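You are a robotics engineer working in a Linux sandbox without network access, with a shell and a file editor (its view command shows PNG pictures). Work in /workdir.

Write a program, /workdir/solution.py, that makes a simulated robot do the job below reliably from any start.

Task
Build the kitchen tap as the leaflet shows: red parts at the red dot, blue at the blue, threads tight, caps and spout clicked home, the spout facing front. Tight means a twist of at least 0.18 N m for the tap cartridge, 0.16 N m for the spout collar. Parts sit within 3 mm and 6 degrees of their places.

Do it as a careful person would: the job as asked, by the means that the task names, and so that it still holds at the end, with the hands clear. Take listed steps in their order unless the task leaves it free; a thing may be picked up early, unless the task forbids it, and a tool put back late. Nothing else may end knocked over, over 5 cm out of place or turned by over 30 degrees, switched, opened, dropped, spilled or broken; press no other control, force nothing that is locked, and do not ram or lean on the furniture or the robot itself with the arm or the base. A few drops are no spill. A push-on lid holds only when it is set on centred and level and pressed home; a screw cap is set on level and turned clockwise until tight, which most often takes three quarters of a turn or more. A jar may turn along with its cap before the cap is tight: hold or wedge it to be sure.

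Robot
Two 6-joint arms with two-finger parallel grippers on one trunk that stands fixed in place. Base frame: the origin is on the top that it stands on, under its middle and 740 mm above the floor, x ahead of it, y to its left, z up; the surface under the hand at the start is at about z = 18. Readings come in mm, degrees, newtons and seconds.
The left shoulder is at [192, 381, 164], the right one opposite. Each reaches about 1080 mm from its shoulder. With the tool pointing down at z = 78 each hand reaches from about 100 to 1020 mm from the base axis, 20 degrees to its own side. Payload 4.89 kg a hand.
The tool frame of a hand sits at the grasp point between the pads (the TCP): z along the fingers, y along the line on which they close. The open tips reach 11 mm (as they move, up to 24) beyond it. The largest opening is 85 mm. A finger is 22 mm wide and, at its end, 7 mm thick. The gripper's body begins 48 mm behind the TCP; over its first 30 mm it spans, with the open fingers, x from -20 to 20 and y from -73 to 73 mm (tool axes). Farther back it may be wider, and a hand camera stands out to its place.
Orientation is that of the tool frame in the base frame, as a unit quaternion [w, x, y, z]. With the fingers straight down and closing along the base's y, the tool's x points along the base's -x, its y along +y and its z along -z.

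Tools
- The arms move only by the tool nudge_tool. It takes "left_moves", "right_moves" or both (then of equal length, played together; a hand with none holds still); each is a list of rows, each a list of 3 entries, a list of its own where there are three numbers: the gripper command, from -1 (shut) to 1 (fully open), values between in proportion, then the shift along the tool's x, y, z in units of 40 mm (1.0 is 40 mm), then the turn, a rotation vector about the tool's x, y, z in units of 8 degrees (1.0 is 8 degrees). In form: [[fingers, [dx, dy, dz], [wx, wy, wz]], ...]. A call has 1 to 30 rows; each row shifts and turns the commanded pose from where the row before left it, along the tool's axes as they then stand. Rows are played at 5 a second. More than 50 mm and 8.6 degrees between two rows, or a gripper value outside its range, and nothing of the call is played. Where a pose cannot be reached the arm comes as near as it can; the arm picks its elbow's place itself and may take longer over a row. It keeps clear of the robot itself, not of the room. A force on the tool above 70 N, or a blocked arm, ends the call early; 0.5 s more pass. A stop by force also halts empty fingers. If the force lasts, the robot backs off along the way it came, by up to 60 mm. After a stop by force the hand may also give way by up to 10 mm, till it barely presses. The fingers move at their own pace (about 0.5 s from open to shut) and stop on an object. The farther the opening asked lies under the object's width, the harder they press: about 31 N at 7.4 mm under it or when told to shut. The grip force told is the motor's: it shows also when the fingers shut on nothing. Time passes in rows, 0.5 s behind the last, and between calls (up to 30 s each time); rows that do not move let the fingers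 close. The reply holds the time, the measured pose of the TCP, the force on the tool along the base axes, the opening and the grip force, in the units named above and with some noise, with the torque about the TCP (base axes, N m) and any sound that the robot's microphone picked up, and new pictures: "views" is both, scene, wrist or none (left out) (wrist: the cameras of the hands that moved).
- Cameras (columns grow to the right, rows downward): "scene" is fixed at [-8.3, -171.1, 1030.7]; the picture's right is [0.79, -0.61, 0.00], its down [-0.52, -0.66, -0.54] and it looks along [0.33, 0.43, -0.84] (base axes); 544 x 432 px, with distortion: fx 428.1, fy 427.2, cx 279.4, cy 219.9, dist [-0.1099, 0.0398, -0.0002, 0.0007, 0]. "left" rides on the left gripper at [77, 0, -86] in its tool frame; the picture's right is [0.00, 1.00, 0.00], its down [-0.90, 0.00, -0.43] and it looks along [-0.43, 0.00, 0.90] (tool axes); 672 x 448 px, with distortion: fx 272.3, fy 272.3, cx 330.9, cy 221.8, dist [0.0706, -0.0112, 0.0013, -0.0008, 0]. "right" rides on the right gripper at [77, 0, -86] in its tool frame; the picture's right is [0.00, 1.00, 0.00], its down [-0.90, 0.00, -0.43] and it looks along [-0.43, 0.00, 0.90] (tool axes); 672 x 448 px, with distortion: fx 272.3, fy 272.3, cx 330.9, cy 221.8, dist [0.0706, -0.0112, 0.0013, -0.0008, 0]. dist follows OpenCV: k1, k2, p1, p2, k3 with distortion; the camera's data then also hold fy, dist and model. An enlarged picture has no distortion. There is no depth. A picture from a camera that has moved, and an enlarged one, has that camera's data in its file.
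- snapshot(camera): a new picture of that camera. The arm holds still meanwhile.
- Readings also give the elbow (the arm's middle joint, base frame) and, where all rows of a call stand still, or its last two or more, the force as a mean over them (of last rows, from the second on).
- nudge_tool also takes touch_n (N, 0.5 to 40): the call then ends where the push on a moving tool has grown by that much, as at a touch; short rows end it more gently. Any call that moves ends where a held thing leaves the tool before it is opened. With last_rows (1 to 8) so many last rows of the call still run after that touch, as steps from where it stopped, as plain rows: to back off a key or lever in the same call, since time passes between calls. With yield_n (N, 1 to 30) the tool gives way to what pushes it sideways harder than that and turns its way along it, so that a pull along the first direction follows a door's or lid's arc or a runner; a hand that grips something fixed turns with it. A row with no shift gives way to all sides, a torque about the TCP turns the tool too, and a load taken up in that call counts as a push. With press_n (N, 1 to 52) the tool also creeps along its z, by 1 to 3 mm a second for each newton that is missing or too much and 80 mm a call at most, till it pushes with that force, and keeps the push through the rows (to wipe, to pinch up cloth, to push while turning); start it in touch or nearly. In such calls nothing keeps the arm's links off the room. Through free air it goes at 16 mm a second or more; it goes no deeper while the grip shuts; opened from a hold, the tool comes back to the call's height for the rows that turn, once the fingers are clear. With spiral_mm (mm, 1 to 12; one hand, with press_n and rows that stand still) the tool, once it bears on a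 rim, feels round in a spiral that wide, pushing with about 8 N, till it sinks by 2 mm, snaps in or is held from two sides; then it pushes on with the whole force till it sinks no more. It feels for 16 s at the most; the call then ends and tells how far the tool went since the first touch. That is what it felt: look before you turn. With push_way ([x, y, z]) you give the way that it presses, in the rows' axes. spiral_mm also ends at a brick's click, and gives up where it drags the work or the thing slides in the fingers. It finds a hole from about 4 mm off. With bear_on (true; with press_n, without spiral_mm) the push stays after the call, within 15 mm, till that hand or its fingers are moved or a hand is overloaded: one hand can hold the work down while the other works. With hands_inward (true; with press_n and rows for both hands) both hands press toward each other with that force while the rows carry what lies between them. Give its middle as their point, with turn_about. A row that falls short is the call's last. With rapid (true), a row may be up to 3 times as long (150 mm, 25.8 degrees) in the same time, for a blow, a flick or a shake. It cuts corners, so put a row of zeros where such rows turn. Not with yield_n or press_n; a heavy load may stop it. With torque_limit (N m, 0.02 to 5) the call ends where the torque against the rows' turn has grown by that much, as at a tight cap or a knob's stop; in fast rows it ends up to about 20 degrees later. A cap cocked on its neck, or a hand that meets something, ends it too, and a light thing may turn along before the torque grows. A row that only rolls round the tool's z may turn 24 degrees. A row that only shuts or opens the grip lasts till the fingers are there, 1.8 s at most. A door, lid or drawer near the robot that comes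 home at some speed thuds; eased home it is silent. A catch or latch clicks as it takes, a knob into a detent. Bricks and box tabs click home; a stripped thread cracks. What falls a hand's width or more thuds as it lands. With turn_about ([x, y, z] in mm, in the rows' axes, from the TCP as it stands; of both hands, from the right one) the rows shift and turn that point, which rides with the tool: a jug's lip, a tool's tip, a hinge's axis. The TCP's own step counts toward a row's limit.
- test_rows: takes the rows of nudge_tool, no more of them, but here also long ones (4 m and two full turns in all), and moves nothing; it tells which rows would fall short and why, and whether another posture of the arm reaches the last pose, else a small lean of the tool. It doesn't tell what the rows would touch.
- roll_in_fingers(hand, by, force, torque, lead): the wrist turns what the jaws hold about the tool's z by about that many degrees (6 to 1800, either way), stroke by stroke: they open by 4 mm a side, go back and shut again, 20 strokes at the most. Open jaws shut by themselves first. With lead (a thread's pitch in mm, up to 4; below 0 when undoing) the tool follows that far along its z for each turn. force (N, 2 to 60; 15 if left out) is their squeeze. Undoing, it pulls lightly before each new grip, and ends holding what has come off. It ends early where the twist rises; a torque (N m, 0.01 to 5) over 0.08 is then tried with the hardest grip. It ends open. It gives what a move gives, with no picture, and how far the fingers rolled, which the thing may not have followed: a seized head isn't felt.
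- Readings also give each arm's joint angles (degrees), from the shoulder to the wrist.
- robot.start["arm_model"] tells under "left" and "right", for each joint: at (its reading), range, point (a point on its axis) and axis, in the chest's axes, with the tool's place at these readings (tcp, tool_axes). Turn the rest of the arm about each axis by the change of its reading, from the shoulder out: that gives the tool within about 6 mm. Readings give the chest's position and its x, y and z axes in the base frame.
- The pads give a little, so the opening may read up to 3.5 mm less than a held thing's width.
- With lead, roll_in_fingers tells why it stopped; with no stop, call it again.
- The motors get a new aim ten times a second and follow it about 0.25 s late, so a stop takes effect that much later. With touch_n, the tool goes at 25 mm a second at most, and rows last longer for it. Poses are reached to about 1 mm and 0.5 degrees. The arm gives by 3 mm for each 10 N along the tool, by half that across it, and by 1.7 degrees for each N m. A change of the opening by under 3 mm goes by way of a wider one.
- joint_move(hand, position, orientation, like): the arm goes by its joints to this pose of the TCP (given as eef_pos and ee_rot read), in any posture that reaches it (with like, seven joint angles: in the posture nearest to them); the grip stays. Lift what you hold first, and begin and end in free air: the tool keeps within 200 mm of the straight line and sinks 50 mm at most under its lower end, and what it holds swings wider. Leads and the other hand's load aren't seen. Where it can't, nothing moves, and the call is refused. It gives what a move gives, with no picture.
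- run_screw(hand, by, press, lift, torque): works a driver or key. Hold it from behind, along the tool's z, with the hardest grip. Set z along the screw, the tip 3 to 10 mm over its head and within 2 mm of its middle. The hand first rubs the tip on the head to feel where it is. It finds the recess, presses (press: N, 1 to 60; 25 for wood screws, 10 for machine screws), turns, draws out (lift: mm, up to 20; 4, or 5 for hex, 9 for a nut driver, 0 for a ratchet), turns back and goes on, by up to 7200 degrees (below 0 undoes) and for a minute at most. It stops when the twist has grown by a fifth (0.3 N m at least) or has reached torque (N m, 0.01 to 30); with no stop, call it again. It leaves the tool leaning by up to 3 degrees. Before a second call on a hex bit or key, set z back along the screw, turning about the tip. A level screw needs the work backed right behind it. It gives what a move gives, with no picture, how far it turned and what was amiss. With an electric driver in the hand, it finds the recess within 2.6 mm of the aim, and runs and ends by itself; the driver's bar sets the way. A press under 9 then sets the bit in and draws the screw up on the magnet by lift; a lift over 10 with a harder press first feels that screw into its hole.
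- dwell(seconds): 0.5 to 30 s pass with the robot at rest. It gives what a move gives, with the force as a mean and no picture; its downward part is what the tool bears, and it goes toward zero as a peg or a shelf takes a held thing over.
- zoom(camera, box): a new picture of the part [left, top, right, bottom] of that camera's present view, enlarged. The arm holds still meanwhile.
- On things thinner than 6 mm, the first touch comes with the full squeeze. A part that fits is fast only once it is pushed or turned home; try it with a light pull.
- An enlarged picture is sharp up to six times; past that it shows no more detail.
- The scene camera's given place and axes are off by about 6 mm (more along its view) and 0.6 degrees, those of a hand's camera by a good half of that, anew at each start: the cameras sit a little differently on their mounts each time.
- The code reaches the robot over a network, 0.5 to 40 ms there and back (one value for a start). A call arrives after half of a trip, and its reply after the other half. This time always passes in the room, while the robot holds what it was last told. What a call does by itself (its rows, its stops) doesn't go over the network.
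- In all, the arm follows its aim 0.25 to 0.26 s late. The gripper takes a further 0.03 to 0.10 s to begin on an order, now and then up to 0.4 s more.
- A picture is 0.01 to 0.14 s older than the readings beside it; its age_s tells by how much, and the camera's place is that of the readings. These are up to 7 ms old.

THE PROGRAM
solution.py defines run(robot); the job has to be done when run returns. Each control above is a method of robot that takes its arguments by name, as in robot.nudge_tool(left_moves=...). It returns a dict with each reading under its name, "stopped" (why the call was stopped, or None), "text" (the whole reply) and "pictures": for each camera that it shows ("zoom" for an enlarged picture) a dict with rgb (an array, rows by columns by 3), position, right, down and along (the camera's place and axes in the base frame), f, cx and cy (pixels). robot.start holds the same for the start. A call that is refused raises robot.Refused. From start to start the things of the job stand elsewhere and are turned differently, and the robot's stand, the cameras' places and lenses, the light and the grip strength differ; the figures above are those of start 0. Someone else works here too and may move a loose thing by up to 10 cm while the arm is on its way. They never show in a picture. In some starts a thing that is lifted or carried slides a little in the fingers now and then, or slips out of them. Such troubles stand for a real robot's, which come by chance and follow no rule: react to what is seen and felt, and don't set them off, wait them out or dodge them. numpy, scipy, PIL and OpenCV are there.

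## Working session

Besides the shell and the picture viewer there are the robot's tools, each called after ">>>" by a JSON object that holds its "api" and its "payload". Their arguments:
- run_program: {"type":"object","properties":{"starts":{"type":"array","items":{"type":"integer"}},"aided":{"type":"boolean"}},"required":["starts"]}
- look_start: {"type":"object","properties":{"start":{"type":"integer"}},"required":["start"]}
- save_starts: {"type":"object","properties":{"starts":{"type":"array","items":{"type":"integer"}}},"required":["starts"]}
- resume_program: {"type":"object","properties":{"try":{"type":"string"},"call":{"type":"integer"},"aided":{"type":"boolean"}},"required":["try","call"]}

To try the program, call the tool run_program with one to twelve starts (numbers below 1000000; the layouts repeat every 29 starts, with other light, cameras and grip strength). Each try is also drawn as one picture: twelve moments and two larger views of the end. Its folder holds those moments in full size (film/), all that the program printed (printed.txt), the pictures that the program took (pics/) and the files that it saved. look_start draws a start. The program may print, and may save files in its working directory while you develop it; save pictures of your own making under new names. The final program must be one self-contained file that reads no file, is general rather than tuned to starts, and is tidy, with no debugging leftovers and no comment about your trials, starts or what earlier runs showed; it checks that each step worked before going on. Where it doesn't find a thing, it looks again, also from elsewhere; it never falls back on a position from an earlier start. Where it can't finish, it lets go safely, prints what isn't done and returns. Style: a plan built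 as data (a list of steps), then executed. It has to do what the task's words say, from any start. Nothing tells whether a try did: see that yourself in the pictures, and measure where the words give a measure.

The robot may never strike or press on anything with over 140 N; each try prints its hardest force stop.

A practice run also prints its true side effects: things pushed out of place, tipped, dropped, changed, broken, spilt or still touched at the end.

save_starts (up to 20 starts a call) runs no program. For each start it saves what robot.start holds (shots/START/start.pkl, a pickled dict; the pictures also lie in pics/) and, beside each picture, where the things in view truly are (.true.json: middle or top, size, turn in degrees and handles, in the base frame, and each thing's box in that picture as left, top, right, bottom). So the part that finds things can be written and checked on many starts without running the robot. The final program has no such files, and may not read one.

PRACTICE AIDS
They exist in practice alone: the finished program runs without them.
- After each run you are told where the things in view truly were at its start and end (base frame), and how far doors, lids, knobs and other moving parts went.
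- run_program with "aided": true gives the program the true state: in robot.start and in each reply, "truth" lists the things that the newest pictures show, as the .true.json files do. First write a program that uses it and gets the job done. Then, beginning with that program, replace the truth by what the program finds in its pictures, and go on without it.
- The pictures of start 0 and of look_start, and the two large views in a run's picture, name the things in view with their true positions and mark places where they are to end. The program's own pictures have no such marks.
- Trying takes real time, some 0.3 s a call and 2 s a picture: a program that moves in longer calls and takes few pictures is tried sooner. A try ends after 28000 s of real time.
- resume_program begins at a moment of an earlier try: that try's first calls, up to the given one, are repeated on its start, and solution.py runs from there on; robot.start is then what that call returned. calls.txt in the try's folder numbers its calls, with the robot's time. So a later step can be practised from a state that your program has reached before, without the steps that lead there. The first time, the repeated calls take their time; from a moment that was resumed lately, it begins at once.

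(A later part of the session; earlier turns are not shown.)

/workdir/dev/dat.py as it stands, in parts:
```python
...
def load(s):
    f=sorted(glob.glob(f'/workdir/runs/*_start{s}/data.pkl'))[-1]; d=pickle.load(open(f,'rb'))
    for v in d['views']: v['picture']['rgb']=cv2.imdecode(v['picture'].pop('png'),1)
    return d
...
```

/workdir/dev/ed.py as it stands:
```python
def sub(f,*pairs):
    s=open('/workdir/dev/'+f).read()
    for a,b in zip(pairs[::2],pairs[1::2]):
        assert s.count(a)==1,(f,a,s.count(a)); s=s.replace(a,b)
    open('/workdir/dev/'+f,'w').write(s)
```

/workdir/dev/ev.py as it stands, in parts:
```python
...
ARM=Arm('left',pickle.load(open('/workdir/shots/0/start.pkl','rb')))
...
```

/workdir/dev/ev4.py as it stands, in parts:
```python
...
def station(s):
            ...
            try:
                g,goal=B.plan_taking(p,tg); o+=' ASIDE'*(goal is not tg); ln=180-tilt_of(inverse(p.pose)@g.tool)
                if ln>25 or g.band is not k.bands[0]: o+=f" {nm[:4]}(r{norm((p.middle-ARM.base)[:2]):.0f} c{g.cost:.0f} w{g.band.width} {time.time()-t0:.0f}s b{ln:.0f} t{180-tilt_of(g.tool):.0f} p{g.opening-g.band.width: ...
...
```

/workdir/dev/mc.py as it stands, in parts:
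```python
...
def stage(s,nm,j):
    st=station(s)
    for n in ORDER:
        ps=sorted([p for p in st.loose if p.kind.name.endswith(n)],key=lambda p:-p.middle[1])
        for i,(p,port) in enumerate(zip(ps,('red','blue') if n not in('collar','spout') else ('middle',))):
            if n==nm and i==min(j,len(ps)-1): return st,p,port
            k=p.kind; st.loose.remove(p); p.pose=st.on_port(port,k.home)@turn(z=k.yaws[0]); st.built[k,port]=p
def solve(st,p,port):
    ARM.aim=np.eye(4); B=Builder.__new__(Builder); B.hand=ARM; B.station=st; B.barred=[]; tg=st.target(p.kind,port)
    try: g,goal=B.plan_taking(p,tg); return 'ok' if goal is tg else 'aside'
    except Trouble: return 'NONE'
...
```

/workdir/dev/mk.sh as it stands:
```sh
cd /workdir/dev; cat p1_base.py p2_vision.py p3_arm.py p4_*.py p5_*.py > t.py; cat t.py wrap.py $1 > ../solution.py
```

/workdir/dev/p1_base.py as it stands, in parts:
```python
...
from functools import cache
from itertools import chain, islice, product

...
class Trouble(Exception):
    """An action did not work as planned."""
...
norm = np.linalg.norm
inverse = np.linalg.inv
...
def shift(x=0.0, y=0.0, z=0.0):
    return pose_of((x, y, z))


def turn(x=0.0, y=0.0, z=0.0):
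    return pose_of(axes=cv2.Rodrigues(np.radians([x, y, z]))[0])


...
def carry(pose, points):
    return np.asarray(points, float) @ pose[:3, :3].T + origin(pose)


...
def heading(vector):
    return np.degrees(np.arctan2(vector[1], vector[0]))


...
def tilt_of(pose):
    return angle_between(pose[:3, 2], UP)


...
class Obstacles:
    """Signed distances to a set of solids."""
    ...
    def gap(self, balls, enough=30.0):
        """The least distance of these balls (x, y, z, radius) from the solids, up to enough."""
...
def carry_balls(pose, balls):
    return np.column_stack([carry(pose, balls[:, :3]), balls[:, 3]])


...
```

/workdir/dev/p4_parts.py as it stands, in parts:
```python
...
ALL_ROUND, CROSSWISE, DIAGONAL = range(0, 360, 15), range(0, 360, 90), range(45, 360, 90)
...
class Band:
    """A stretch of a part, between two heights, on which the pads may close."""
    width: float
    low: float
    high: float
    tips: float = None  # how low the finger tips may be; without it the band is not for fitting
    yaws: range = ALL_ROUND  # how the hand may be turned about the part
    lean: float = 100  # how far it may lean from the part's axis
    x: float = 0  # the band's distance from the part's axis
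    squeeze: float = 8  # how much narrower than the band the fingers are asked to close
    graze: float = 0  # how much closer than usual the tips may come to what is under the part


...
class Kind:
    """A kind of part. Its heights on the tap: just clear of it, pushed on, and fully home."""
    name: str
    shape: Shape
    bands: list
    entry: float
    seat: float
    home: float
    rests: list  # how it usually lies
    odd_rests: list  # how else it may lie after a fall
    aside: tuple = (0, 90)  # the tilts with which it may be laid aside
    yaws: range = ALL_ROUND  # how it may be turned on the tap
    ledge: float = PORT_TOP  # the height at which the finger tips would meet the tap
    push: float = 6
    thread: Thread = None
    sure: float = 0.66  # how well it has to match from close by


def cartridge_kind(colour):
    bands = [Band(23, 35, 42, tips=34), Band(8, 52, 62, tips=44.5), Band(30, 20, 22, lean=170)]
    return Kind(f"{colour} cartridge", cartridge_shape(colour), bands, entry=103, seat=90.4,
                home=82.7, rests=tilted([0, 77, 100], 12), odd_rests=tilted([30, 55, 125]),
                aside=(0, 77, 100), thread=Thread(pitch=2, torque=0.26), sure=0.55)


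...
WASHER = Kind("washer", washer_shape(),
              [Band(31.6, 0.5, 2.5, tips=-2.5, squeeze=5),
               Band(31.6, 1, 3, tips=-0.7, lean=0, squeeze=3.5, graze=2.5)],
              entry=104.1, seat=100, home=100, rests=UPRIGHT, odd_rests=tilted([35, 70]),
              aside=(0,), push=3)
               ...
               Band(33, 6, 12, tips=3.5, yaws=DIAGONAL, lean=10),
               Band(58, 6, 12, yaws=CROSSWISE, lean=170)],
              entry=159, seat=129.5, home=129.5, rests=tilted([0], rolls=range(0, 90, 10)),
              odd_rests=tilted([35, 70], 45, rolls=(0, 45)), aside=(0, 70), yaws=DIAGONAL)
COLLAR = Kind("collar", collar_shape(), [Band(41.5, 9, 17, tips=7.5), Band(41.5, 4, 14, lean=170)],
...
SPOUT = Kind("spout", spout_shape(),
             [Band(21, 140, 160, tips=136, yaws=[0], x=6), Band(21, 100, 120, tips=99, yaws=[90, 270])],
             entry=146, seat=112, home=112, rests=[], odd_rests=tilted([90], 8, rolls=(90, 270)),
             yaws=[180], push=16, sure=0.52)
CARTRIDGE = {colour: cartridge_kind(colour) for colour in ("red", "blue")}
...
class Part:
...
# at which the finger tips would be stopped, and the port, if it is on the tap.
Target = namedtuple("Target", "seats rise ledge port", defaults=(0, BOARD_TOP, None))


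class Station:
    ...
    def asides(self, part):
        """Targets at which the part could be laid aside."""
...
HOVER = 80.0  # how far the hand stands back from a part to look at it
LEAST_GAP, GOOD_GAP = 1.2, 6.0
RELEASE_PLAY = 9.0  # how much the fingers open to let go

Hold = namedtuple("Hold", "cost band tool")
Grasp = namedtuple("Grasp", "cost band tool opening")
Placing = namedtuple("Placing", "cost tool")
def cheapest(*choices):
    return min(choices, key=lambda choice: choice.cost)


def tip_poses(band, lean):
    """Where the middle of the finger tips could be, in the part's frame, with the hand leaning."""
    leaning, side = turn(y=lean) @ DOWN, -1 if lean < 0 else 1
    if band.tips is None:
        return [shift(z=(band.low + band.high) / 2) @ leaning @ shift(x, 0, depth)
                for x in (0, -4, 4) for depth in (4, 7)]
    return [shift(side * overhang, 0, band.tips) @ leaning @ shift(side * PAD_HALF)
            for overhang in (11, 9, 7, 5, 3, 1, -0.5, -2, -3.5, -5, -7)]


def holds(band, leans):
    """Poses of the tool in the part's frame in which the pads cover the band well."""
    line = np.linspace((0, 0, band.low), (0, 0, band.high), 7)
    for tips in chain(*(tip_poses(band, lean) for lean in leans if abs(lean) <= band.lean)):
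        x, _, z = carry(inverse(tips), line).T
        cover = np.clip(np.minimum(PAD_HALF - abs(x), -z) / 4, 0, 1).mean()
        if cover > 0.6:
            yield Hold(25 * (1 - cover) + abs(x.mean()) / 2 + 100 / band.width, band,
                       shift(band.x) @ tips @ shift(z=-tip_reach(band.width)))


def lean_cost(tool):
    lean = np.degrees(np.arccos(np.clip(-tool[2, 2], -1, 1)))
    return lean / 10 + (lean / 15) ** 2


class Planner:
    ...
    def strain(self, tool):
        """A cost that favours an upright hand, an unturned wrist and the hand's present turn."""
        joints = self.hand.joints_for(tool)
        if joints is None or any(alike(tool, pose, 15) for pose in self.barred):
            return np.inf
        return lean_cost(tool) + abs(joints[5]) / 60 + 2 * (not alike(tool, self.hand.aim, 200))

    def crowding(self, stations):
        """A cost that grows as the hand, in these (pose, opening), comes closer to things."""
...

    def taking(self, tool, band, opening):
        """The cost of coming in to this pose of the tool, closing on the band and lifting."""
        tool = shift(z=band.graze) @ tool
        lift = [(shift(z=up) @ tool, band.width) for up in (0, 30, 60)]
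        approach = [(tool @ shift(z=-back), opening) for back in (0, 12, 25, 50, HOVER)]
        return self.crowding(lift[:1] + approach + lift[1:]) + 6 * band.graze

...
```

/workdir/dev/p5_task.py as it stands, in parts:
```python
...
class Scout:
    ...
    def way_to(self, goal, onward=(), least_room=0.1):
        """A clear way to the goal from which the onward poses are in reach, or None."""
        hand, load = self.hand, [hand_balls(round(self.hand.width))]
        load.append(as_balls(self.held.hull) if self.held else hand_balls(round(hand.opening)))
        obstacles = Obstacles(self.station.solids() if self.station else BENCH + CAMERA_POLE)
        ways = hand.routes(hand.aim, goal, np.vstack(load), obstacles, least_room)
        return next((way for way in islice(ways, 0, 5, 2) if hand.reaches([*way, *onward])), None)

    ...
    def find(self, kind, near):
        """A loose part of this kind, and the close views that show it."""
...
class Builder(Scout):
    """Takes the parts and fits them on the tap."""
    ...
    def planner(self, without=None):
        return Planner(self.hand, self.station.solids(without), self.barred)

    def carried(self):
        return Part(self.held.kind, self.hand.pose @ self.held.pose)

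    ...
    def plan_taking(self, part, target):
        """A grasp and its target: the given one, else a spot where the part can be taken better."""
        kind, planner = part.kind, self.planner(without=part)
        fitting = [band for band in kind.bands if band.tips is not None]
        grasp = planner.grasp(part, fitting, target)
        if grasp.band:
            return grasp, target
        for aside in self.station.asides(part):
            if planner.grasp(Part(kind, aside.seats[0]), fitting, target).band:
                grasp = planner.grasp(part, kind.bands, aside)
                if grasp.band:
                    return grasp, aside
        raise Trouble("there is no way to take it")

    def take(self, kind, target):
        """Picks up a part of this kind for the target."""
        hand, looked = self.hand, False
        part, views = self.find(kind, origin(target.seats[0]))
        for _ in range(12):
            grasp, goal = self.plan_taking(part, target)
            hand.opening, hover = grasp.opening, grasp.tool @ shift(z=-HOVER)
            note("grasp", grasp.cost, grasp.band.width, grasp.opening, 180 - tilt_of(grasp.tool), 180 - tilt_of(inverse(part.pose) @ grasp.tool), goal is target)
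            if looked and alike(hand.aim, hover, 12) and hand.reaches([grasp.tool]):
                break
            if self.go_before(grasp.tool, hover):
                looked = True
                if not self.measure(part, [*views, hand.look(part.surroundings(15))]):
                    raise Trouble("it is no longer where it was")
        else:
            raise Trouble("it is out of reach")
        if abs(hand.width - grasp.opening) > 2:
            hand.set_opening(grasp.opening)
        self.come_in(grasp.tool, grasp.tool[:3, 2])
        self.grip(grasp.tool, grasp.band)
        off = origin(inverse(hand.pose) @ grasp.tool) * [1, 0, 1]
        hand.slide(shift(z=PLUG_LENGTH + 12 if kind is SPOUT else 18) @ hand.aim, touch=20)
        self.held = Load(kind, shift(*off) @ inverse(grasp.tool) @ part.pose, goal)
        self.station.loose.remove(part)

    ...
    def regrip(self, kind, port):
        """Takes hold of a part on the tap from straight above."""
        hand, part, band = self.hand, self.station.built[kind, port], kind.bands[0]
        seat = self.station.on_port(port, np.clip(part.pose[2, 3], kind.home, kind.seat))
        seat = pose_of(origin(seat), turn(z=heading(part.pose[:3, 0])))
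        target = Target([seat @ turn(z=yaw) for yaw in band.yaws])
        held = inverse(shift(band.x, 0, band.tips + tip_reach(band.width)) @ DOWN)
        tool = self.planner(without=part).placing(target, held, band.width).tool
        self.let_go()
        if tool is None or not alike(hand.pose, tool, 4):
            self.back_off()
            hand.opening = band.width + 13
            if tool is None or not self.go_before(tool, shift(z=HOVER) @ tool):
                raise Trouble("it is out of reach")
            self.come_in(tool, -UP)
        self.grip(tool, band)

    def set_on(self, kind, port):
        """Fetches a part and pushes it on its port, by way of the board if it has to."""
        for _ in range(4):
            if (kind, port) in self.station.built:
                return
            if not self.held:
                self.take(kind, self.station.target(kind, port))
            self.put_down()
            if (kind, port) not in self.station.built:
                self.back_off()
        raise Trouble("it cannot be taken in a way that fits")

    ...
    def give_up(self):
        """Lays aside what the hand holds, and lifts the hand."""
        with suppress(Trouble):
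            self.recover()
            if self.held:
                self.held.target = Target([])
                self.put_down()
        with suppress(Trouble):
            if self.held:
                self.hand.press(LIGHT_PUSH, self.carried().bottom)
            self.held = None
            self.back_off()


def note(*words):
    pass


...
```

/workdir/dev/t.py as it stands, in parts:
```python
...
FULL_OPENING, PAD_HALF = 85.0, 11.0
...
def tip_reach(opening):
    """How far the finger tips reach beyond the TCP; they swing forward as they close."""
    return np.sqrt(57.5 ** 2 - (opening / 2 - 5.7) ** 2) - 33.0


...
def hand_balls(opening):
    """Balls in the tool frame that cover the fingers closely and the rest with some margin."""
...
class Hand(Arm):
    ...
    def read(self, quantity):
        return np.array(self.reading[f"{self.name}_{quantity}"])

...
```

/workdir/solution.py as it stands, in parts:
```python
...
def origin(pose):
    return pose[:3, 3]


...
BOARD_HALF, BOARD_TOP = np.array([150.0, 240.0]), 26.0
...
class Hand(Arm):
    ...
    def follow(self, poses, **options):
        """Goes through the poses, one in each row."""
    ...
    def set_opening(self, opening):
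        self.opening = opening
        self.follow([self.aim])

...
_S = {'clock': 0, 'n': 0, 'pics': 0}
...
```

```bash
cd /workdir/dev; python3 - <<'E'
from ed import sub
s=open('p4_parts.py').read()
s=s[:s.index('    def taking(self, tool, band, opening):')]+'''    def taking(self, tool, band, opening, itself):
        """The cost of coming in to this pose of the tool, closing on the band and lifting."""
        raised = shift(z=band.graze) @ tool
        lift = [(shift(z=up) @ raised, band.width) for up in (0, 30, 60)]
        approach = [(raised @ shift(z=-back), opening) for back in (0, 12, 25, 50, HOVER)]
        cost = self.crowding(lift[:1] + approach + lift[1:])
        if cost == np.inf or itself.gap(carry_balls(tool, hand_balls(opening))) < 0.3:
            return np.inf
        return cost + self.strain(tool) + 6 * band.graze + (band.width + GRASP_PLAY - opening)

    def grasps(self, part, bands, targets):
        """For each target that allows it, the best way to take the part by one of the bands."""
        leans = {side * lean for lean in (5, 15, *range(0, 180, 10), round(tilt_of(part.pose)))
                 for side in (-1, 1)}
        poses = [(hold, part.pose @ turn(z=yaw) @ hold.tool)
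                 for band in bands for hold in holds(band, leans) for yaw in band.yaws]
        options = sorted(((hold.cost + lean_cost(tool), hold, tool, hold.band.width + play)
                          for hold, tool in poses if tool[2, 2] < -0.4
                          for play in (GRASP_PLAY, LEAST_PLAY)), key=lambda option: option[0])
        itself, takings = Obstacles(part.solids), {}
        for target in targets:
            placings, best = {}, Grasp(np.inf, None, None, None, target)
            for k, (least_cost, hold, tool, opening) in enumerate(options):
                if least_cost + placings.get(id(hold), 0) >= best.cost:
                    continue
                if k not in takings:
                    takings[k] = hold.cost + self.taking(tool, hold.band, opening, itself)
                if takings[k] < best.cost:
                    if id(hold) not in placings:
                        placing = self.placing(target, inverse(hold.tool), hold.band.width)
                        placings[id(hold)] = placing.cost
                    cost = takings[k] + placings[id(hold)]
                    best = cheapest(best, Grasp(cost, hold.band, tool, opening, target))
            if best.band:
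                yield best
'''
open('p4_parts.py','w').write(s)
sub('p4_parts.py',
'''RELEASE_PLAY = 9.0  # how much the fingers open to let go
''','''GRASP_PLAY, LEAST_PLAY, RELEASE_PLAY = 13.0, 7.0, 9.0  # how much wider than a part the fingers open
''',
'"cost band tool opening")','"cost band tool opening target")',
'for x in (0, -4, 4) for depth in (4, 7)]','for x in (0, -4, 4, -7, 7) for depth in (3.5, 7)]',
'''        cover = np.clip(np.minimum(PAD_HALF - abs(x), -z) / 4, 0, 1).mean()
        if cover > 0.6:
            yield Hold(25 * (1 - cover) + abs(x.mean()) / 2 + 100 / band.width, band,
                       shift(band.x) @ tips @ shift(z=-tip_reach(band.width)))
''','''        cover = np.clip(np.minimum(PAD_HALF - abs(x), -z) / band.bite, 0, 1).mean()
        if cover > 0.6:
            cost = 20 * (1 - cover) + 1.5 * max(0, 7 + z.mean()) + abs(x.mean()) / 2
            yield Hold(cost + 130 / band.width, band,
                       shift(band.x) @ tips @ shift(z=-tip_reach(band.width)))
''',
'''    graze: float = 0  #''','''    bite: float = 4  # how far from the pads' edges the band should be
    graze: float = 0  #''',
'Band(31.6, 1, 3, tips=-0.7, lean=0, squeeze=3.5, graze=2.5)','Band(31.6, 1, 3, tips=-0.7, lean=45, squeeze=3.5, bite=2, graze=2.5)',
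'Band(58, 6, 12, yaws=CROSSWISE, lean=170)','Band(58, 8, 10, yaws=CROSSWISE, lean=180)',
'aside=(0, 70),','aside=(0, 70, 180),',
'aside: tuple = (0, 90) ','aside: tuple = (0, 90, 180) ')
s=open('p4_parts.py').read().replace('lean=170','lean=180'); open('p4_parts.py','w').write(s)
sub('p5_task.py',
'''        """A grasp and its target: the given one, else a spot where the part can be taken better."""
''','''        """A grasp for the target, else for a spot from which the part can be taken better."""
''',
'''        grasp = planner.grasp(part, fitting, target)
        if grasp.band:
            return grasp, target
        for aside in self.station.asides(part):
            if planner.grasp(Part(kind, aside.seats[0]), fitting, target).band:
                grasp = planner.grasp(part, kind.bands, aside)
                if grasp.band:
                    return grasp, aside
        raise Trouble("there is no way to take it")
''','''
        def direct(pose):
            return list(planner.grasps(Part(kind, pose), fitting, [target]))

        moves, spare = tee(planner.grasps(part, kind.bands, self.station.asides(part)))
        helpful = (grasp for grasp in moves if direct(grasp.target.seats[0]))
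        for grasp in chain(direct(part.pose), helpful, spare):
            return grasp
        raise Trouble("there is no way to take it")
''',
'grasp, goal = self.plan_taking(part, target)','grasp = self.plan_taking(part, target)',
', goal is target)',', grasp.target is target)',
'@ part.pose, goal)','@ part.pose, grasp.target)',
'hand.opening = band.width + 13','hand.opening = band.width + GRASP_PLAY')
sub('p1_base.py','chain, islice, product','chain, islice, product, tee')
sub('mc.py',"g,goal=B.plan_taking(p,tg); return 'ok' if goal is tg else 'aside'","g=B.plan_taking(p,tg); return 'ok' if g.target is tg else 'aside%d'%round(tilt_of(g.target.seats[0]))")
sub('ev4.py',"g,goal=B.plan_taking(p,tg); o+=' ASIDE'*(goal is not tg)","g=B.plan_taking(p,tg); o+=' ASIDE'*(g.target is not tg)")
E
sh mk.sh; cat > mc2.py <<'E'
from mc import *
for s,nm,j,pose,tilt,r in pickle.load(open(f'mc{sys.argv[1]}.pkl','rb')):
    if r=='NONE':
        st,p,port=stage(s,nm,j); p.pose=pose; t0=time.time(); r=solve(st,p,port)
        near=min((norm((q.middle-p.middle)[:2]),q.kind.name) for q in st.loose if q is not p)
        print(s,nm,port,tilt,r,carry(inverse(st.tap),p.middle).round(),'r',round(norm((p.middle-ARM.base)[:2])),'yaw',round(heading(p.pose[:3,2])),round(near[0]),near[1],round(time.time()-t0),'s',flush=True)
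E
export OMP_NUM_THREADS=1; (timeout 570 python3 mc2.py 1 > o1.txt 2>&1 & timeout 570 python3 mc2.py 2 > o2.txt 2>&1; wait); cat o1.txt o2.txt | sort -k2,2
```

```text
17 cap red 180 aside180 [-45.  49.  64.] r 253 yaw -74 197 blue cap 6 s
24 cap red 0 NONE [-37.  81.  64.] r 270 yaw 0 83 collar 4 s
8 cap red 90 NONE [-20. 109.  87.] r 297 yaw 37 173 collar 2 s
13 cartridge blue 100 NONE [-92. -33.  38.] r 196 yaw 119 43 handle 3 s
16 cartridge red 100 NONE [-174.   58.   12.] r 207 yaw 78 64 handle 2 s
13 collar middle 180 aside90 [-101.   58.   35.] r 202 yaw 166 401 spout 7 s
14 collar middle 180 aside90 [ 51. -31.  65.] r 399 yaw 7 243 spout 15 s
15 collar middle 180 aside90 [ 26. -28.  86.] r 314 yaw 170 257 spout 8 s
22 collar middle 180 aside90 [-133.  121.   35.] r 165 yaw 100 471 spout 8 s
24 collar middle 180 aside90 [-97.  39.  35.] r 200 yaw 77 384 spout 5 s
28 collar middle 180 aside90 [  80. -119.   35.] r 381 yaw 59 151 spout 14 s
28 collar middle 180 aside90 [ 51. -78.  65.] r 344 yaw -112 202 spout 9 s
4 collar middle 180 aside180 [-52.  49.  65.] r 246 yaw -108 364 spout 6 s
6 collar middle 90 NONE [-80.  -4.  47.] r 278 yaw -68 341 spout 2 s
7 collar middle 90 NONE [-80.  80.  47.] r 256 yaw -66 406 spout 2 s
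10 handle blue 180 aside180 [-86. -48.  34.] r 204 yaw 155 94 collar 1 s
11 handle blue 180 aside180 [   5. -161.   34.] r 450 yaw -59 161 blue cap 3 s
11 handle blue 180 aside70 [ -17. -173.   34.] r 445 yaw 116 154 blue cap 2 s
13 handle blue 180 aside70 [-120.  -57.   34.] r 172 yaw 101 81 blue cap 1 s
13 handle red 180 aside70 [ 31. 194.  34.] r 384 yaw 65 147 red cap 3 s
4 handle blue 180 aside180 [ 84. 105.  34.] r 393 yaw 110 179 red cap 5 s
5 handle blue 180 aside70 [ -11. -192.   34.] r 464 yaw 40 126 blue cap 2 s
13 washer blue 0 ok [-79. -74.  27.] r 216 yaw 0 56 handle 4 s
16 washer blue 0 NONE [ -20. -152.   27.] r 467 yaw 0 36 shroud 4 s
21 washer red 0 NONE [-12. 266.   1.] r 289 yaw 0 30 red cartridge 3 s
23 washer red 0 NONE [-172.  154.    1.] r 119 yaw 0 93 red cap 1 s
25 washer red 0 ok [-85. 269.   1.] r 221 yaw 0 88 shroud 3 s
28 washer red 0 ok [-175.  185.    1.] r 234 yaw 0 69 red cartridge 3 s
```

```bash
cd /workdir/dev; python3 - <<'E'
from ed import sub
sub('p5_task.py',
'''        """A grasp for the target, else for a spot from which the part can be taken better."""
''','''        """A grasp for the target, else for a spot where the part can be taken better, or None."""
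''',
'''            return list(planner.grasps(Part(kind, pose), fitting, [target]))
''','''            return target.seats and list(planner.grasps(Part(kind, pose), fitting, [target]))
''',
'''        for grasp in chain(direct(part.pose), helpful, spare):
            return grasp
        raise Trouble("there is no way to take it")

    def take(self, kind, target):
        """Picks up a part of this kind for the target."""
        hand, looked = self.hand, False
        part, views = self.find(kind, origin(target.seats[0]))
        for _ in range(12):
            grasp = self.plan_taking(part, target)
''','''        return next(chain(direct(part.pose), helpful, spare), None)

    def take_neighbour(self, part):
        """Picks up the loose part that is most in the way of this one, to lay it aside."""
        others = [other for other in self.station.loose if other.kind not in (WASHER, SPOUT)
                  and 0 < norm(other.middle - part.middle) < HOVER]
        if not others:
            raise Trouble("there is no way to take it")
        nearest = min(others, key=lambda other: norm(other.middle - part.middle))
        self.take(nearest.kind, nearest.middle, ASIDE)

    def take(self, kind, near, target):
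        """Picks up a part of this kind for the target, or else what is in its way."""
        hand, looked = self.hand, False
        part, views = self.find(kind, near)
        for _ in range(12):
            grasp = self.plan_taking(part, target)
            if not grasp and target is ASIDE:
                raise Trouble("there is no way to take what lies beside it")
            if not grasp:
                return self.take_neighbour(part)
''',
'''                self.take(kind, self.station.target(kind, port))
''','''                target = self.station.target(kind, port)
                self.take(kind, origin(target.seats[0]), target)
''',
'self.held.target = Target([])','self.held.target = ASIDE')
sub('p4_parts.py','''defaults=(0, BOARD_TOP, None))
''','''defaults=(0, BOARD_TOP, None))
ASIDE = Target(seats=[])
''')
E
cat > torture.py <<'E'
"""usage: torture.py '{start: (kinds to drop, steps to keep or None)}' -> builds solution.py"""
import sys,pickle,os
cfg=eval(sys.argv[1]); key={}
for s,c in cfg.items():
    p=pickle.load(open(f'/workdir/shots/{s}/start.pkl','rb'))['pictures']['left']; key[round(p['f'],1),round(p['cx'],1)]=(s,*c)
open('/workdir/dev/x_torture.py','w').write(f'_CFG={key!r}\n'+'''
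_run2, _go = run, Builder.go_before
def _go2(self, tool, stand):
    name = self.held and self.held.target.port and (self.held.kind.name.split()[-1][:4] + self.held.target.port[0])
    hit = [d for d in _S['drops'] if name and d[0] == name]
    way = hit and self.way_to(stand, onward=[tool])
    if not way: return _go(self, tool, stand)
    _S['drops'].remove(hit[0]); _, share, tip = hit[0]; h = self.hand
    h.follow(way[:max(1, int(share * len(way)))])
    for t in (tip, -tip):
        w = t and self.way_to(h.aim @ turn(y=t), least_room=6)
        if w: h.follow(w); break
    note('DROP', name, self.carried().middle, tilt_of(self.carried().pose))
    h.set_opening(min(85, h.width + 25))
    raise Trouble('dropped on purpose')
Builder.go_before = _go2
_carry_out = carry_out
def carry_out(builder, step):
    if not _carry_out(builder, step):
        print('FAILED', step.title); builder.give_up()
        if step.arguments and step.arguments[0] in CARTRIDGE.values(): return False
    return True
def run(robot):
    global ATTEMPTS, carry_out
    p = robot.start['pictures']['left']; s, _S['drops'], keep = _CFG[round(p['f'], 1), round(p['cx'], 1)]
    ATTEMPTS = 4
    if keep:
        inner = carry_out
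        carry_out = lambda b, st: inner(b, st) if not st.arguments or (st.title.startswith('fit') and st.arguments[0].name.split()[-1][:4] in keep) else True
    _run2(robot)
''')
os.system('sh /workdir/dev/mk.sh x_torture.py')
E
python3 torture.py "{4:([('washr',.3,0),('washb',.4,0)],['wash']), 9:([('collm',.5,60),('spoum',.3,0)],['coll','spou']), 12:([('spoum',.15,0)],['coll','spou']), 18:([('washr',.45,0),('washb',.55,0)],['wash'])}"; cd ..; python3 -c "import solution"
```

```text
(no output)
```

>>> {"api": "run_program", "payload": {"starts": [4,9,12,18], "aided": true}}

```text
start 4: the program ran to its end; ended at 431 s after 182 calls; force stops 0; side effects: none; picture: runs/020_start4/film.png
truly, at the start (base frame, mm): fibre washer middle [233.0, 635.0, 37.0], turned -90.0 degrees; valve shroud middle [363.0, 634.0, 39.0], turned -86.0 degrees; cross handle middle [458.0, 635.0, 34.0], turned -70.0 degrees; fibre washer middle [233.0, 245.0, 37.0], turned -90.0 degrees; valve shroud middle [447.0, 351.0, 39.0], turned 107.0 degrees; cross handle middle [444.0, 551.0, 34.0], turned -83.0 degrees; tap cartridge middle [165.0, 618.0, 38.0], turned 18.0 degrees; index cap middle [256.0, 577.0, 34.0], turned -64.0 degrees; tap cartridge middle [135.0, 262.0, 38.0], turned 41.0 degrees; index cap middle [230.0, 346.0, 34.0], turned -46.0 degrees; spout collar middle [243.0, 430.0, 35.0], turned -120.0 degrees; tap spout middle [506.0, 189.0, 119.0], turned 50.0 degrees; orange t-shirt middle [171.0, 955.0, 19.0], its own corners (two of the hem, then the upper outer ends) [[242.0, 1001.0, 2.0], [261.0, 990.0, 2.0], [208.0, 905.0, 1.0], [234.0, 907.0, 2.0]], the middle of its top edge [75.0, 944.0, 21.0], 23% lying open; leg tube middle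 [458.0, 105.0, 58.0], turned -90.0 degrees; leg tube middle [383.0, 105.0, 58.0], turned -90.0 degrees; leg socket middle [458.0, 25.0, 24.0], turned -90.0 degrees
truly, at the end (base frame, mm): fibre washer middle [348.0, 525.0, 102.0], turned -85.0 degrees; valve shroud middle [363.0, 634.0, 39.0], turned -86.0 degrees; cross handle middle [458.0, 635.0, 34.0], turned -70.0 degrees; fibre washer middle [348.0, 355.0, 102.0], turned -103.0 degrees; valve shroud middle [447.0, 351.0, 39.0], turned 107.0 degrees; cross handle middle [444.0, 551.0, 34.0], turned -83.0 degrees; tap cartridge middle [165.0, 618.0, 38.0], turned 18.0 degrees; index cap middle [236.0, 482.0, 34.0], turned -65.0 degrees; tap cartridge middle [135.0, 262.0, 38.0], turned 41.0 degrees; index cap middle [230.0, 346.0, 34.0], turned -46.0 degrees; spout collar middle [243.0, 430.0, 35.0], turned -120.0 degrees; tap spout middle [506.0, 189.0, 119.0], turned 50.0 degrees
Attempt 1 to fit the washer at the red port: dropped on purpose
Attempt 1 to fit the washer at the blue port: dropped on purpose
The tap is built.
clock 431.4 calls 182 pics 44 cpu 174

start 9: the program ran to its end; ended at 408 s after 181 calls; force stops 0; side effects: none; picture: runs/020_start9/film.png
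truly, at the start (base frame, mm): fibre washer middle [233.0, 435.0, 37.0], turned -90.0 degrees; valve shroud middle [438.0, 88.0, 39.0], turned 13.0 degrees; cross handle middle [458.0, 435.0, 34.0], turned -70.0 degrees; fibre washer middle [233.0, 45.0, 37.0], turned -90.0 degrees; valve shroud middle [448.0, 194.0, 39.0], turned 54.0 degrees; cross handle middle [221.0, 184.0, 34.0], turned 169.0 degrees; tap cartridge middle [177.0, 88.0, 38.0], turned 83.0 degrees; index cap middle [285.0, 400.0, 34.0], turned -106.0 degrees; tap cartridge middle [136.0, 221.0, 38.0], turned -123.0 degrees; index cap middle [233.0, 80.0, 34.0], turned -45.0 degrees; spout collar middle [451.0, 331.0, 35.0], turned 71.0 degrees; tap spout middle [506.0, -11.0, 119.0], turned 50.0 degrees; leg tube middle [383.0, -95.0, 58.0], turned -90.0 degrees; leg tube middle [458.0, -95.0, 58.0], turned -90.0 degrees; leg tube middle [308.0, -95.0, 58.0], turned -90.0 degrees; leg tube middle [233.0, -95.0, 58.0], turned -90.0 degrees
truly, at the end (base frame, mm): valve shroud middle [438.0, 88.0, 39.0], turned 13.0 degrees; cross handle middle [458.0, 435.0, 34.0], turned -70.0 degrees; fibre washer middle [348.0, 155.0, 102.0], turned -148.0 degrees; valve shroud middle [448.0, 194.0, 39.0], turned 54.0 degrees; cross handle middle [221.0, 184.0, 34.0], turned 169.0 degrees; tap cartridge middle [177.0, 88.0, 38.0], turned 83.0 degrees; index cap middle [285.0, 400.0, 34.0], turned -106.0 degrees; tap cartridge middle [136.0, 221.0, 38.0], turned -123.0 degrees; index cap middle [233.0, 80.0, 34.0], turned -45.0 degrees; spout collar middle [451.0, 331.0, 35.0], turned 71.0 degrees; tap spout middle [506.0, -11.0, 119.0], turned 50.0 degrees
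Attempt 1 to fit the washer at the red port: dropped on purpose
Attempt 1 to fit the washer at the blue port: dropped on purpose
The tap is built.
clock 407.5 calls 181 pics 44 cpu 160

start 12: the program ran to its end; ended at 453 s after 207 calls; force stops 0; side effects: none; picture: runs/020_start12/film.png
truly, at the start (base frame, mm): fibre washer middle [233.0, 435.0, 37.0], turned -90.0 degrees; valve shroud middle [428.0, 338.0, 39.0], turned -86.0 degrees; cross handle middle [418.0, 420.0, 34.0], turned 18.0 degrees; fibre washer middle [233.0, 45.0, 37.0], turned -90.0 degrees; valve shroud middle [250.0, 315.0, 39.0], turned 1.0 degrees; cross handle middle [236.0, 219.0, 34.0], turned -67.0 degrees; tap cartridge middle [391.0, 513.0, 38.0], turned 44.0 degrees; index cap middle [341.0, 398.0, 34.0], turned -85.0 degrees; tap cartridge middle [135.0, 83.0, 38.0], turned -142.0 degrees; index cap middle [231.0, 140.0, 34.0], turned -105.0 degrees; spout collar middle [452.0, 214.0, 35.0], turned 91.0 degrees; tap spout middle [506.0, -11.0, 119.0], turned 50.0 degrees; leg tube middle [383.0, -95.0, 58.0], turned -90.0 degrees; leg tube middle [308.0, -95.0, 58.0], turned -90.0 degrees; leg tube middle [458.0, -95.0, 58.0], turned -90.0 degrees; tap leaflet middle [612.0, 305.0, 133.0], turned -93.0 degrees
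truly, at the end (base frame, mm): fibre washer middle [283.0, 422.0, 28.0], turned -161.0 degrees; valve shroud middle [428.0, 338.0, 39.0], turned -86.0 degrees; cross handle middle [418.0, 420.0, 34.0], turned 18.0 degrees; fibre washer middle [348.0, 155.0, 102.0], turned 98.0 degrees; valve shroud middle [250.0, 315.0, 39.0], turned 1.0 degrees; cross handle middle [236.0, 219.0, 34.0], turned -67.0 degrees; tap cartridge middle [391.0, 513.0, 38.0], turned 44.0 degrees; index cap middle [341.0, 398.0, 34.0], turned -85.0 degrees; tap cartridge middle [135.0, 83.0, 38.0], turned -142.0 degrees; index cap middle [231.0, 140.0, 34.0], turned -105.0 degrees; spout collar middle [452.0, 214.0, 35.0], turned 91.0 degrees; tap spout middle [506.0, -11.0, 119.0], turned 50.0 degrees
Attempt 1 to fit the washer at the red port: dropped on purpose
Attempt 2 to fit the washer at the red port: it is not to be seen between the fingers
Attempt 3 to fit the washer at the red port: the fingers did not close on it
Attempt 4 to fit the washer at the red port: stopped in row 3 (left hand): the held thing left the tool; the commanded pose is now the measured one
FAILED fit the washer at the red port
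Attempt 1 to fit the washer at the blue port: dropped on purpose
The tap is built.
clock 453.3 calls 207 pics 52 cpu 180

start 18: the program ran to its end; ended at 560 s after 243 calls; force stops 0; side effects: none; picture: runs/020_start18/film.png
truly, at the start (base frame, mm): fibre washer middle [233.0, 385.0, 37.0], turned -90.0 degrees; valve shroud middle [436.0, 72.0, 39.0], turned 124.0 degrees; cross handle middle [442.0, 252.0, 34.0], turned 24.0 degrees; fibre washer middle [233.0, -5.0, 37.0], turned -90.0 degrees; valve shroud middle [397.0, 7.0, 39.0], turned -83.0 degrees; cross handle middle [232.0, 197.0, 34.0], turned 113.0 degrees; tap cartridge middle [408.0, 450.0, 38.0], turned 34.0 degrees; index cap middle [224.0, 355.0, 34.0], turned -141.0 degrees; tap cartridge middle [139.0, 143.0, 38.0], turned 45.0 degrees; index cap middle [244.0, 75.0, 34.0], turned -95.0 degrees; spout collar middle [436.0, 360.0, 35.0], turned -175.0 degrees; tap spout middle [506.0, -61.0, 119.0], turned 50.0 degrees; leg tube middle [383.0, -145.0, 58.0], turned -90.0 degrees; leg tube middle [458.0, -145.0, 58.0], turned -90.0 degrees; leg tube middle [308.0, -145.0, 58.0], turned -90.0 degrees; leg tube middle [233.0, -145.0, 58.0], turned -90.0 degrees
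truly, at the end (base frame, mm): fibre washer middle [269.0, 345.0, 28.0], turned 63.0 degrees; valve shroud middle [436.0, 72.0, 39.0], turned 124.0 degrees; cross handle middle [442.0, 252.0, 34.0], turned 24.0 degrees; fibre washer middle [348.0, 105.0, 102.0], turned -137.0 degrees; cross handle middle [232.0, 197.0, 34.0], turned 113.0 degrees; tap cartridge middle [408.0, 450.0, 38.0], turned 34.0 degrees; index cap middle [224.0, 355.0, 34.0], turned -141.0 degrees; tap cartridge middle [139.0, 143.0, 38.0], turned 45.0 degrees; index cap middle [244.0, 75.0, 34.0], turned -95.0 degrees; spout collar middle [436.0, 360.0, 35.0], turned -175.0 degrees; tap spout middle [506.0, -61.0, 119.0], turned 50.0 degrees
Attempt 1 to fit the washer at the red port: the fingers did not close on it
Attempt 2 to fit the washer at the red port: dropped on purpose
Attempt 3 to fit the washer at the red port: the fingers did not close on it
Attempt 4 to fit the washer at the red port: the fingers did not close on it
FAILED fit the washer at the red port
Attempt 1 to fit the washer at the blue port: dropped on purpose
The tap is built.
clock 559.5 calls 243 pics 63 cpu 238
```

```bash
cd /workdir/runs; for s in 4 9 12 18; do echo "-- $s"; grep "DROP\|study\|grasp\|closed\|in hand\|TROUBLE\|pressed\|examine" 020_start$s/log.txt | awk '{k=$4} k=="grasp"{g=$0; next} k=="closed"{print g} {print}' | cut -d' ' -f1,3- | sed 's/washer //' | cut -c1-105; done
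```

```text
-- 4
41 p13 grasp 22.43 31.60 44.60 0.00 0.00 True
48 p13 closed 30.80 31.60 [-0.05,0.03,-0.01] [-0.6,0.3,-0.2] 10.0
51 p13 DROP washr [280.31,603.35,130.5] 0.16
52 p13 TROUBLE dropped on purpose
60 p15 examine 0.25 [0.33,-0.62,-3.68] [-4.9,-3.24,3.59]
77 p22 study 0.91 0.91 [290.98,600.69,27.18] 178.94
80 p23 grasp 44.00 31.60 44.60 0.00 0.00 True
87 p23 closed 30.20 31.60 [0.64,-0.77,0.59] [0.7,-0.4,3.0] 5.5
91 p24 in hand 0.90 [-0.16,0.06,-0.11] [0.03,0.2,-0.12]
95 p24 pressed -0.37 False [1.4,0.0,2.7]
103 p26 examine 0.91 [-0.19,-0.25,-0.18] [0.3,0.11,-2.64]
113 p29 study 0.95 0.94 [232.98,245.05,36.37] 179.64
116 p30 grasp 22.62 31.60 44.60 0.00 0.00 True
123 p30 closed 30.90 31.60 [-0.36,0.18,-0.01] [0.6,-0.1,-0.4] 10.6
126 p30 DROP washb [327.04,325.97,131.4] 0.11
127 p30 TROUBLE dropped on purpose
135 p32 examine 0.22 [-0.23,0.84,-2.61] [5.49,-2.53,23.35]
153 p39 study 0.94 0.94 [380.07,162.54,1.07] 0.24
156 p40 grasp 49.67 31.60 44.60 0.00 0.00 True
163 p40 closed 31.80 31.60 [0.36,-0.18,0.59] [-0.9,-0.5,2.3] 7.2
167 p41 in hand 0.91 [0.07,0.02,0.04] [-0.02,0.21,0.13]
171 p41 pressed -0.24 False [-1.5,0.1,3.7]
179 p43 examine 0.88 [-0.05,-0.15,-0.34] [0.11,0.2,0.64]
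-- 9
41 p13 grasp 38.78 31.60 44.60 15.00 15.00 True
48 p13 closed 30.80 31.60 [-0.3,-0.12,0.13] [0.3,0.4,-0.1] 20.8
51 p13 DROP washr [287.5,409.04,124.13] 9.91
52 p13 TROUBLE dropped on purpose
60 p15 examine 0.23 [0.21,0.73,-3.06] [2.77,-7.07,7.24]
78 p22 study 0.84 0.81 [287.47,398.35,38.5] 137.27
81 p23 grasp 44.24 31.60 44.60 2.45 40.00 True
88 p23 closed 30.90 31.60 [-0.27,-0.04,-0.03] [0.7,-0.7,0.2] 20.4
92 p24 in hand 0.86 [-0.38,-0.11,-0.34] [-0.07,-0.14,0.21]
97 p24 pressed -0.21 False [0.5,0.3,1.2]
105 p26 examine 0.91 [0.8,0.2,-0.14] [-0.03,0.16,-14.03]
114 p29 study 0.96 0.95 [232.94,44.89,36.31] 179.55
117 p30 grasp 22.55 31.60 44.60 0.00 0.00 True
124 p30 closed 31.60 31.60 [-0.34,-0.23,0.49] [1.0,-1.3,0.2] 21.7
127 p30 DROP washb [327.69,128.08,130.1] 0.16
128 p30 TROUBLE dropped on purpose
136 p32 examine 0.24 [0.52,-0.91,-3.75] [-7.09,0.75,-4.98]
153 p39 study 0.95 0.93 [344.6,30.43,27.16] 179.67
156 p40 grasp 44.00 31.60 44.60 0.00 0.00 True
163 p40 closed 31.10 31.60 [0.3,0.44,0.4] [-0.6,-0.3,2.6] 12.9
167 p41 in hand 0.92 [0.21,-0.06,0.14] [-0.08,-0.05,-0.1]
171 p41 pressed -0.38 False [-1.0,-0.2,3.0]
179 p43 examine 0.93 [0.68,-0.42,-0.69] [-0.44,-0.21,-0.2]
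-- 12
41 p13 grasp 39.09 31.60 44.60 15.00 15.00 True
48 p13 closed 30.80 31.60 [-0.02,-0.53,-0.36] [0.5,-0.8,0.0] 10.1
51 p13 DROP washr [288.24,409.78,125.09] 9.94
52 p13 TROUBLE dropped on purpose
60 p15 examine 0.24 [0.64,0.06,-3.28] [2.15,-3.2,-1.78]
77 p22 study 0.91 0.89 [282.66,421.88,27.59] 179.82
80 p23 grasp 52.65 31.60 44.60 5.00 5.00 True
87 p23 closed 29.60 31.60 [0.13,-0.38,2.04] [-1.9,-2.1,8.1] 2.8
91 p24 in hand 0.12 [2.56,-0.01,1.8] [-0.13,0.76,-0.05]
91 p24 TROUBLE it is not to be seen between the fingers
99 p26 examine 0.23 [0.01,0.97,-3.13] [5.61,-0.3,3.25]
116 p33 study 0.92 0.90 [282.95,422.02,27.31] 179.64
119 p34 grasp 52.65 31.60 44.60 5.00 5.00 True
126 p34 closed 29.30 31.60 [-0.12,-0.28,2.22] [-0.9,-1.2,7.6] 1.4
126 p34 TROUBLE the fingers did not close on it
128 p34 TROUBLE stopped in row 3 (left hand): the held thing left the tool; the commanded pose is now the
140 p37 study 0.97 0.95 [233.04,45.14,36.85] 179.95
143 p38 grasp 22.84 31.60 44.60 0.00 0.00 True
150 p38 closed 31.70 31.60 [-0.35,0.19,-0.01] [0.2,0.8,-0.4] 11.5
153 p38 DROP washb [325.03,129.71,129.5] 0.11
154 p38 TROUBLE dropped on purpose
162 p40 examine 0.23 [0.39,-0.78,-2.8] [-5.86,0.86,8.26]
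179 p47 study 0.93 0.93 [253.8,109.71,27.4] 179.35
182 p48 grasp 47.00 31.60 44.60 0.00 0.00 True
189 p48 closed 32.00 31.60 [0.01,-0.17,0.49] [-0.4,1.1,0.9] 9.2
193 p49 in hand 0.92 [-0.23,-0.02,-0.19] [-0.1,-0.04,-0.1]
197 p49 pressed -0.21 False [0.1,0.1,3.3]
205 p51 examine 0.95 [0.67,-0.15,-0.53] [-0.21,-0.37,1.07]
-- 18
46 p15 grasp 37.56 31.60 44.60 16.34 15.00 True
53 p15 closed 26.90 31.60 [0.47,-1.14,1.79] [4.6,0.0,0.8] 2.2
53 p15 TROUBLE the fingers did not close on it
61 p17 examine 0.24 [1.2,0.32,-3.22] [2.42,-3.88,-2.86]
78 p24 study 0.90 0.86 [230.9,382.85,37.08] 164.05
81 p25 grasp 72.85 31.60 44.60 43.95 60.00 True
88 p25 closed 32.00 31.60 [0.2,-0.16,-0.02] [-0.6,0.7,0.5] 22.6
91 p25 DROP washr [284.26,365.43,151.49] 8.23
92 p25 TROUBLE dropped on purpose
100 p27 examine 0.23 [0.28,-0.92,-3.81] [-6.91,-1.59,1.17]
117 p34 study 0.90 0.89 [270.18,344.86,27.87] 179.87
120 p35 grasp 53.08 31.60 44.60 5.00 5.00 True
127 p35 closed 28.10 31.60 [0.29,-0.19,2.76] [-1.5,-0.5,6.7] 1.0
127 p35 TROUBLE the fingers did not close on it
135 p37 examine 0.21 [-0.11,-0.77,-2.85] [-3.22,-0.92,-4.61]
153 p44 study 0.90 0.89 [269.54,344.23,27.69] 179.80
156 p45 grasp 53.53 31.60 44.60 5.00 5.00 True
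163 p45 closed 28.50 31.60 [0.57,-0.43,2.38] [-1.2,-0.2,7.0] 0.3
163 p45 TROUBLE the fingers did not close on it
175 p48 study 0.92 0.90 [232.84,-5.31,36.26] 179.84
178 p49 grasp 23.12 31.60 44.60 0.00 0.00 True
185 p49 closed 31.20 31.60 [0.09,-0.22,0.09] [0.1,-0.6,-0.4] 18.6
188 p49 DROP washb [327.0,78.91,131.2] 0.26
189 p49 TROUBLE dropped on purpose
197 p51 examine 0.23 [0.08,-0.98,-3.14] [-4.53,-0.3,4.53]
215 p58 study 0.89 0.87 [315.8,-0.1,27.5] 179.38
218 p59 grasp 47.53 31.60 44.60 0.00 0.00 True
225 p59 closed 32.00 31.60 [-0.2,-0.17,0.39] [-0.5,0.4,3.1] 15.1
229 p60 in hand 0.92 [0.08,-0.12,0.06] [-0.74,-0.82,-0.11]
233 p60 pressed -0.23 False [-0.8,-0.6,3.3]
241 p62 examine 0.94 [-0.06,0.14,-0.42] [-0.34,0.05,-1.78]
```

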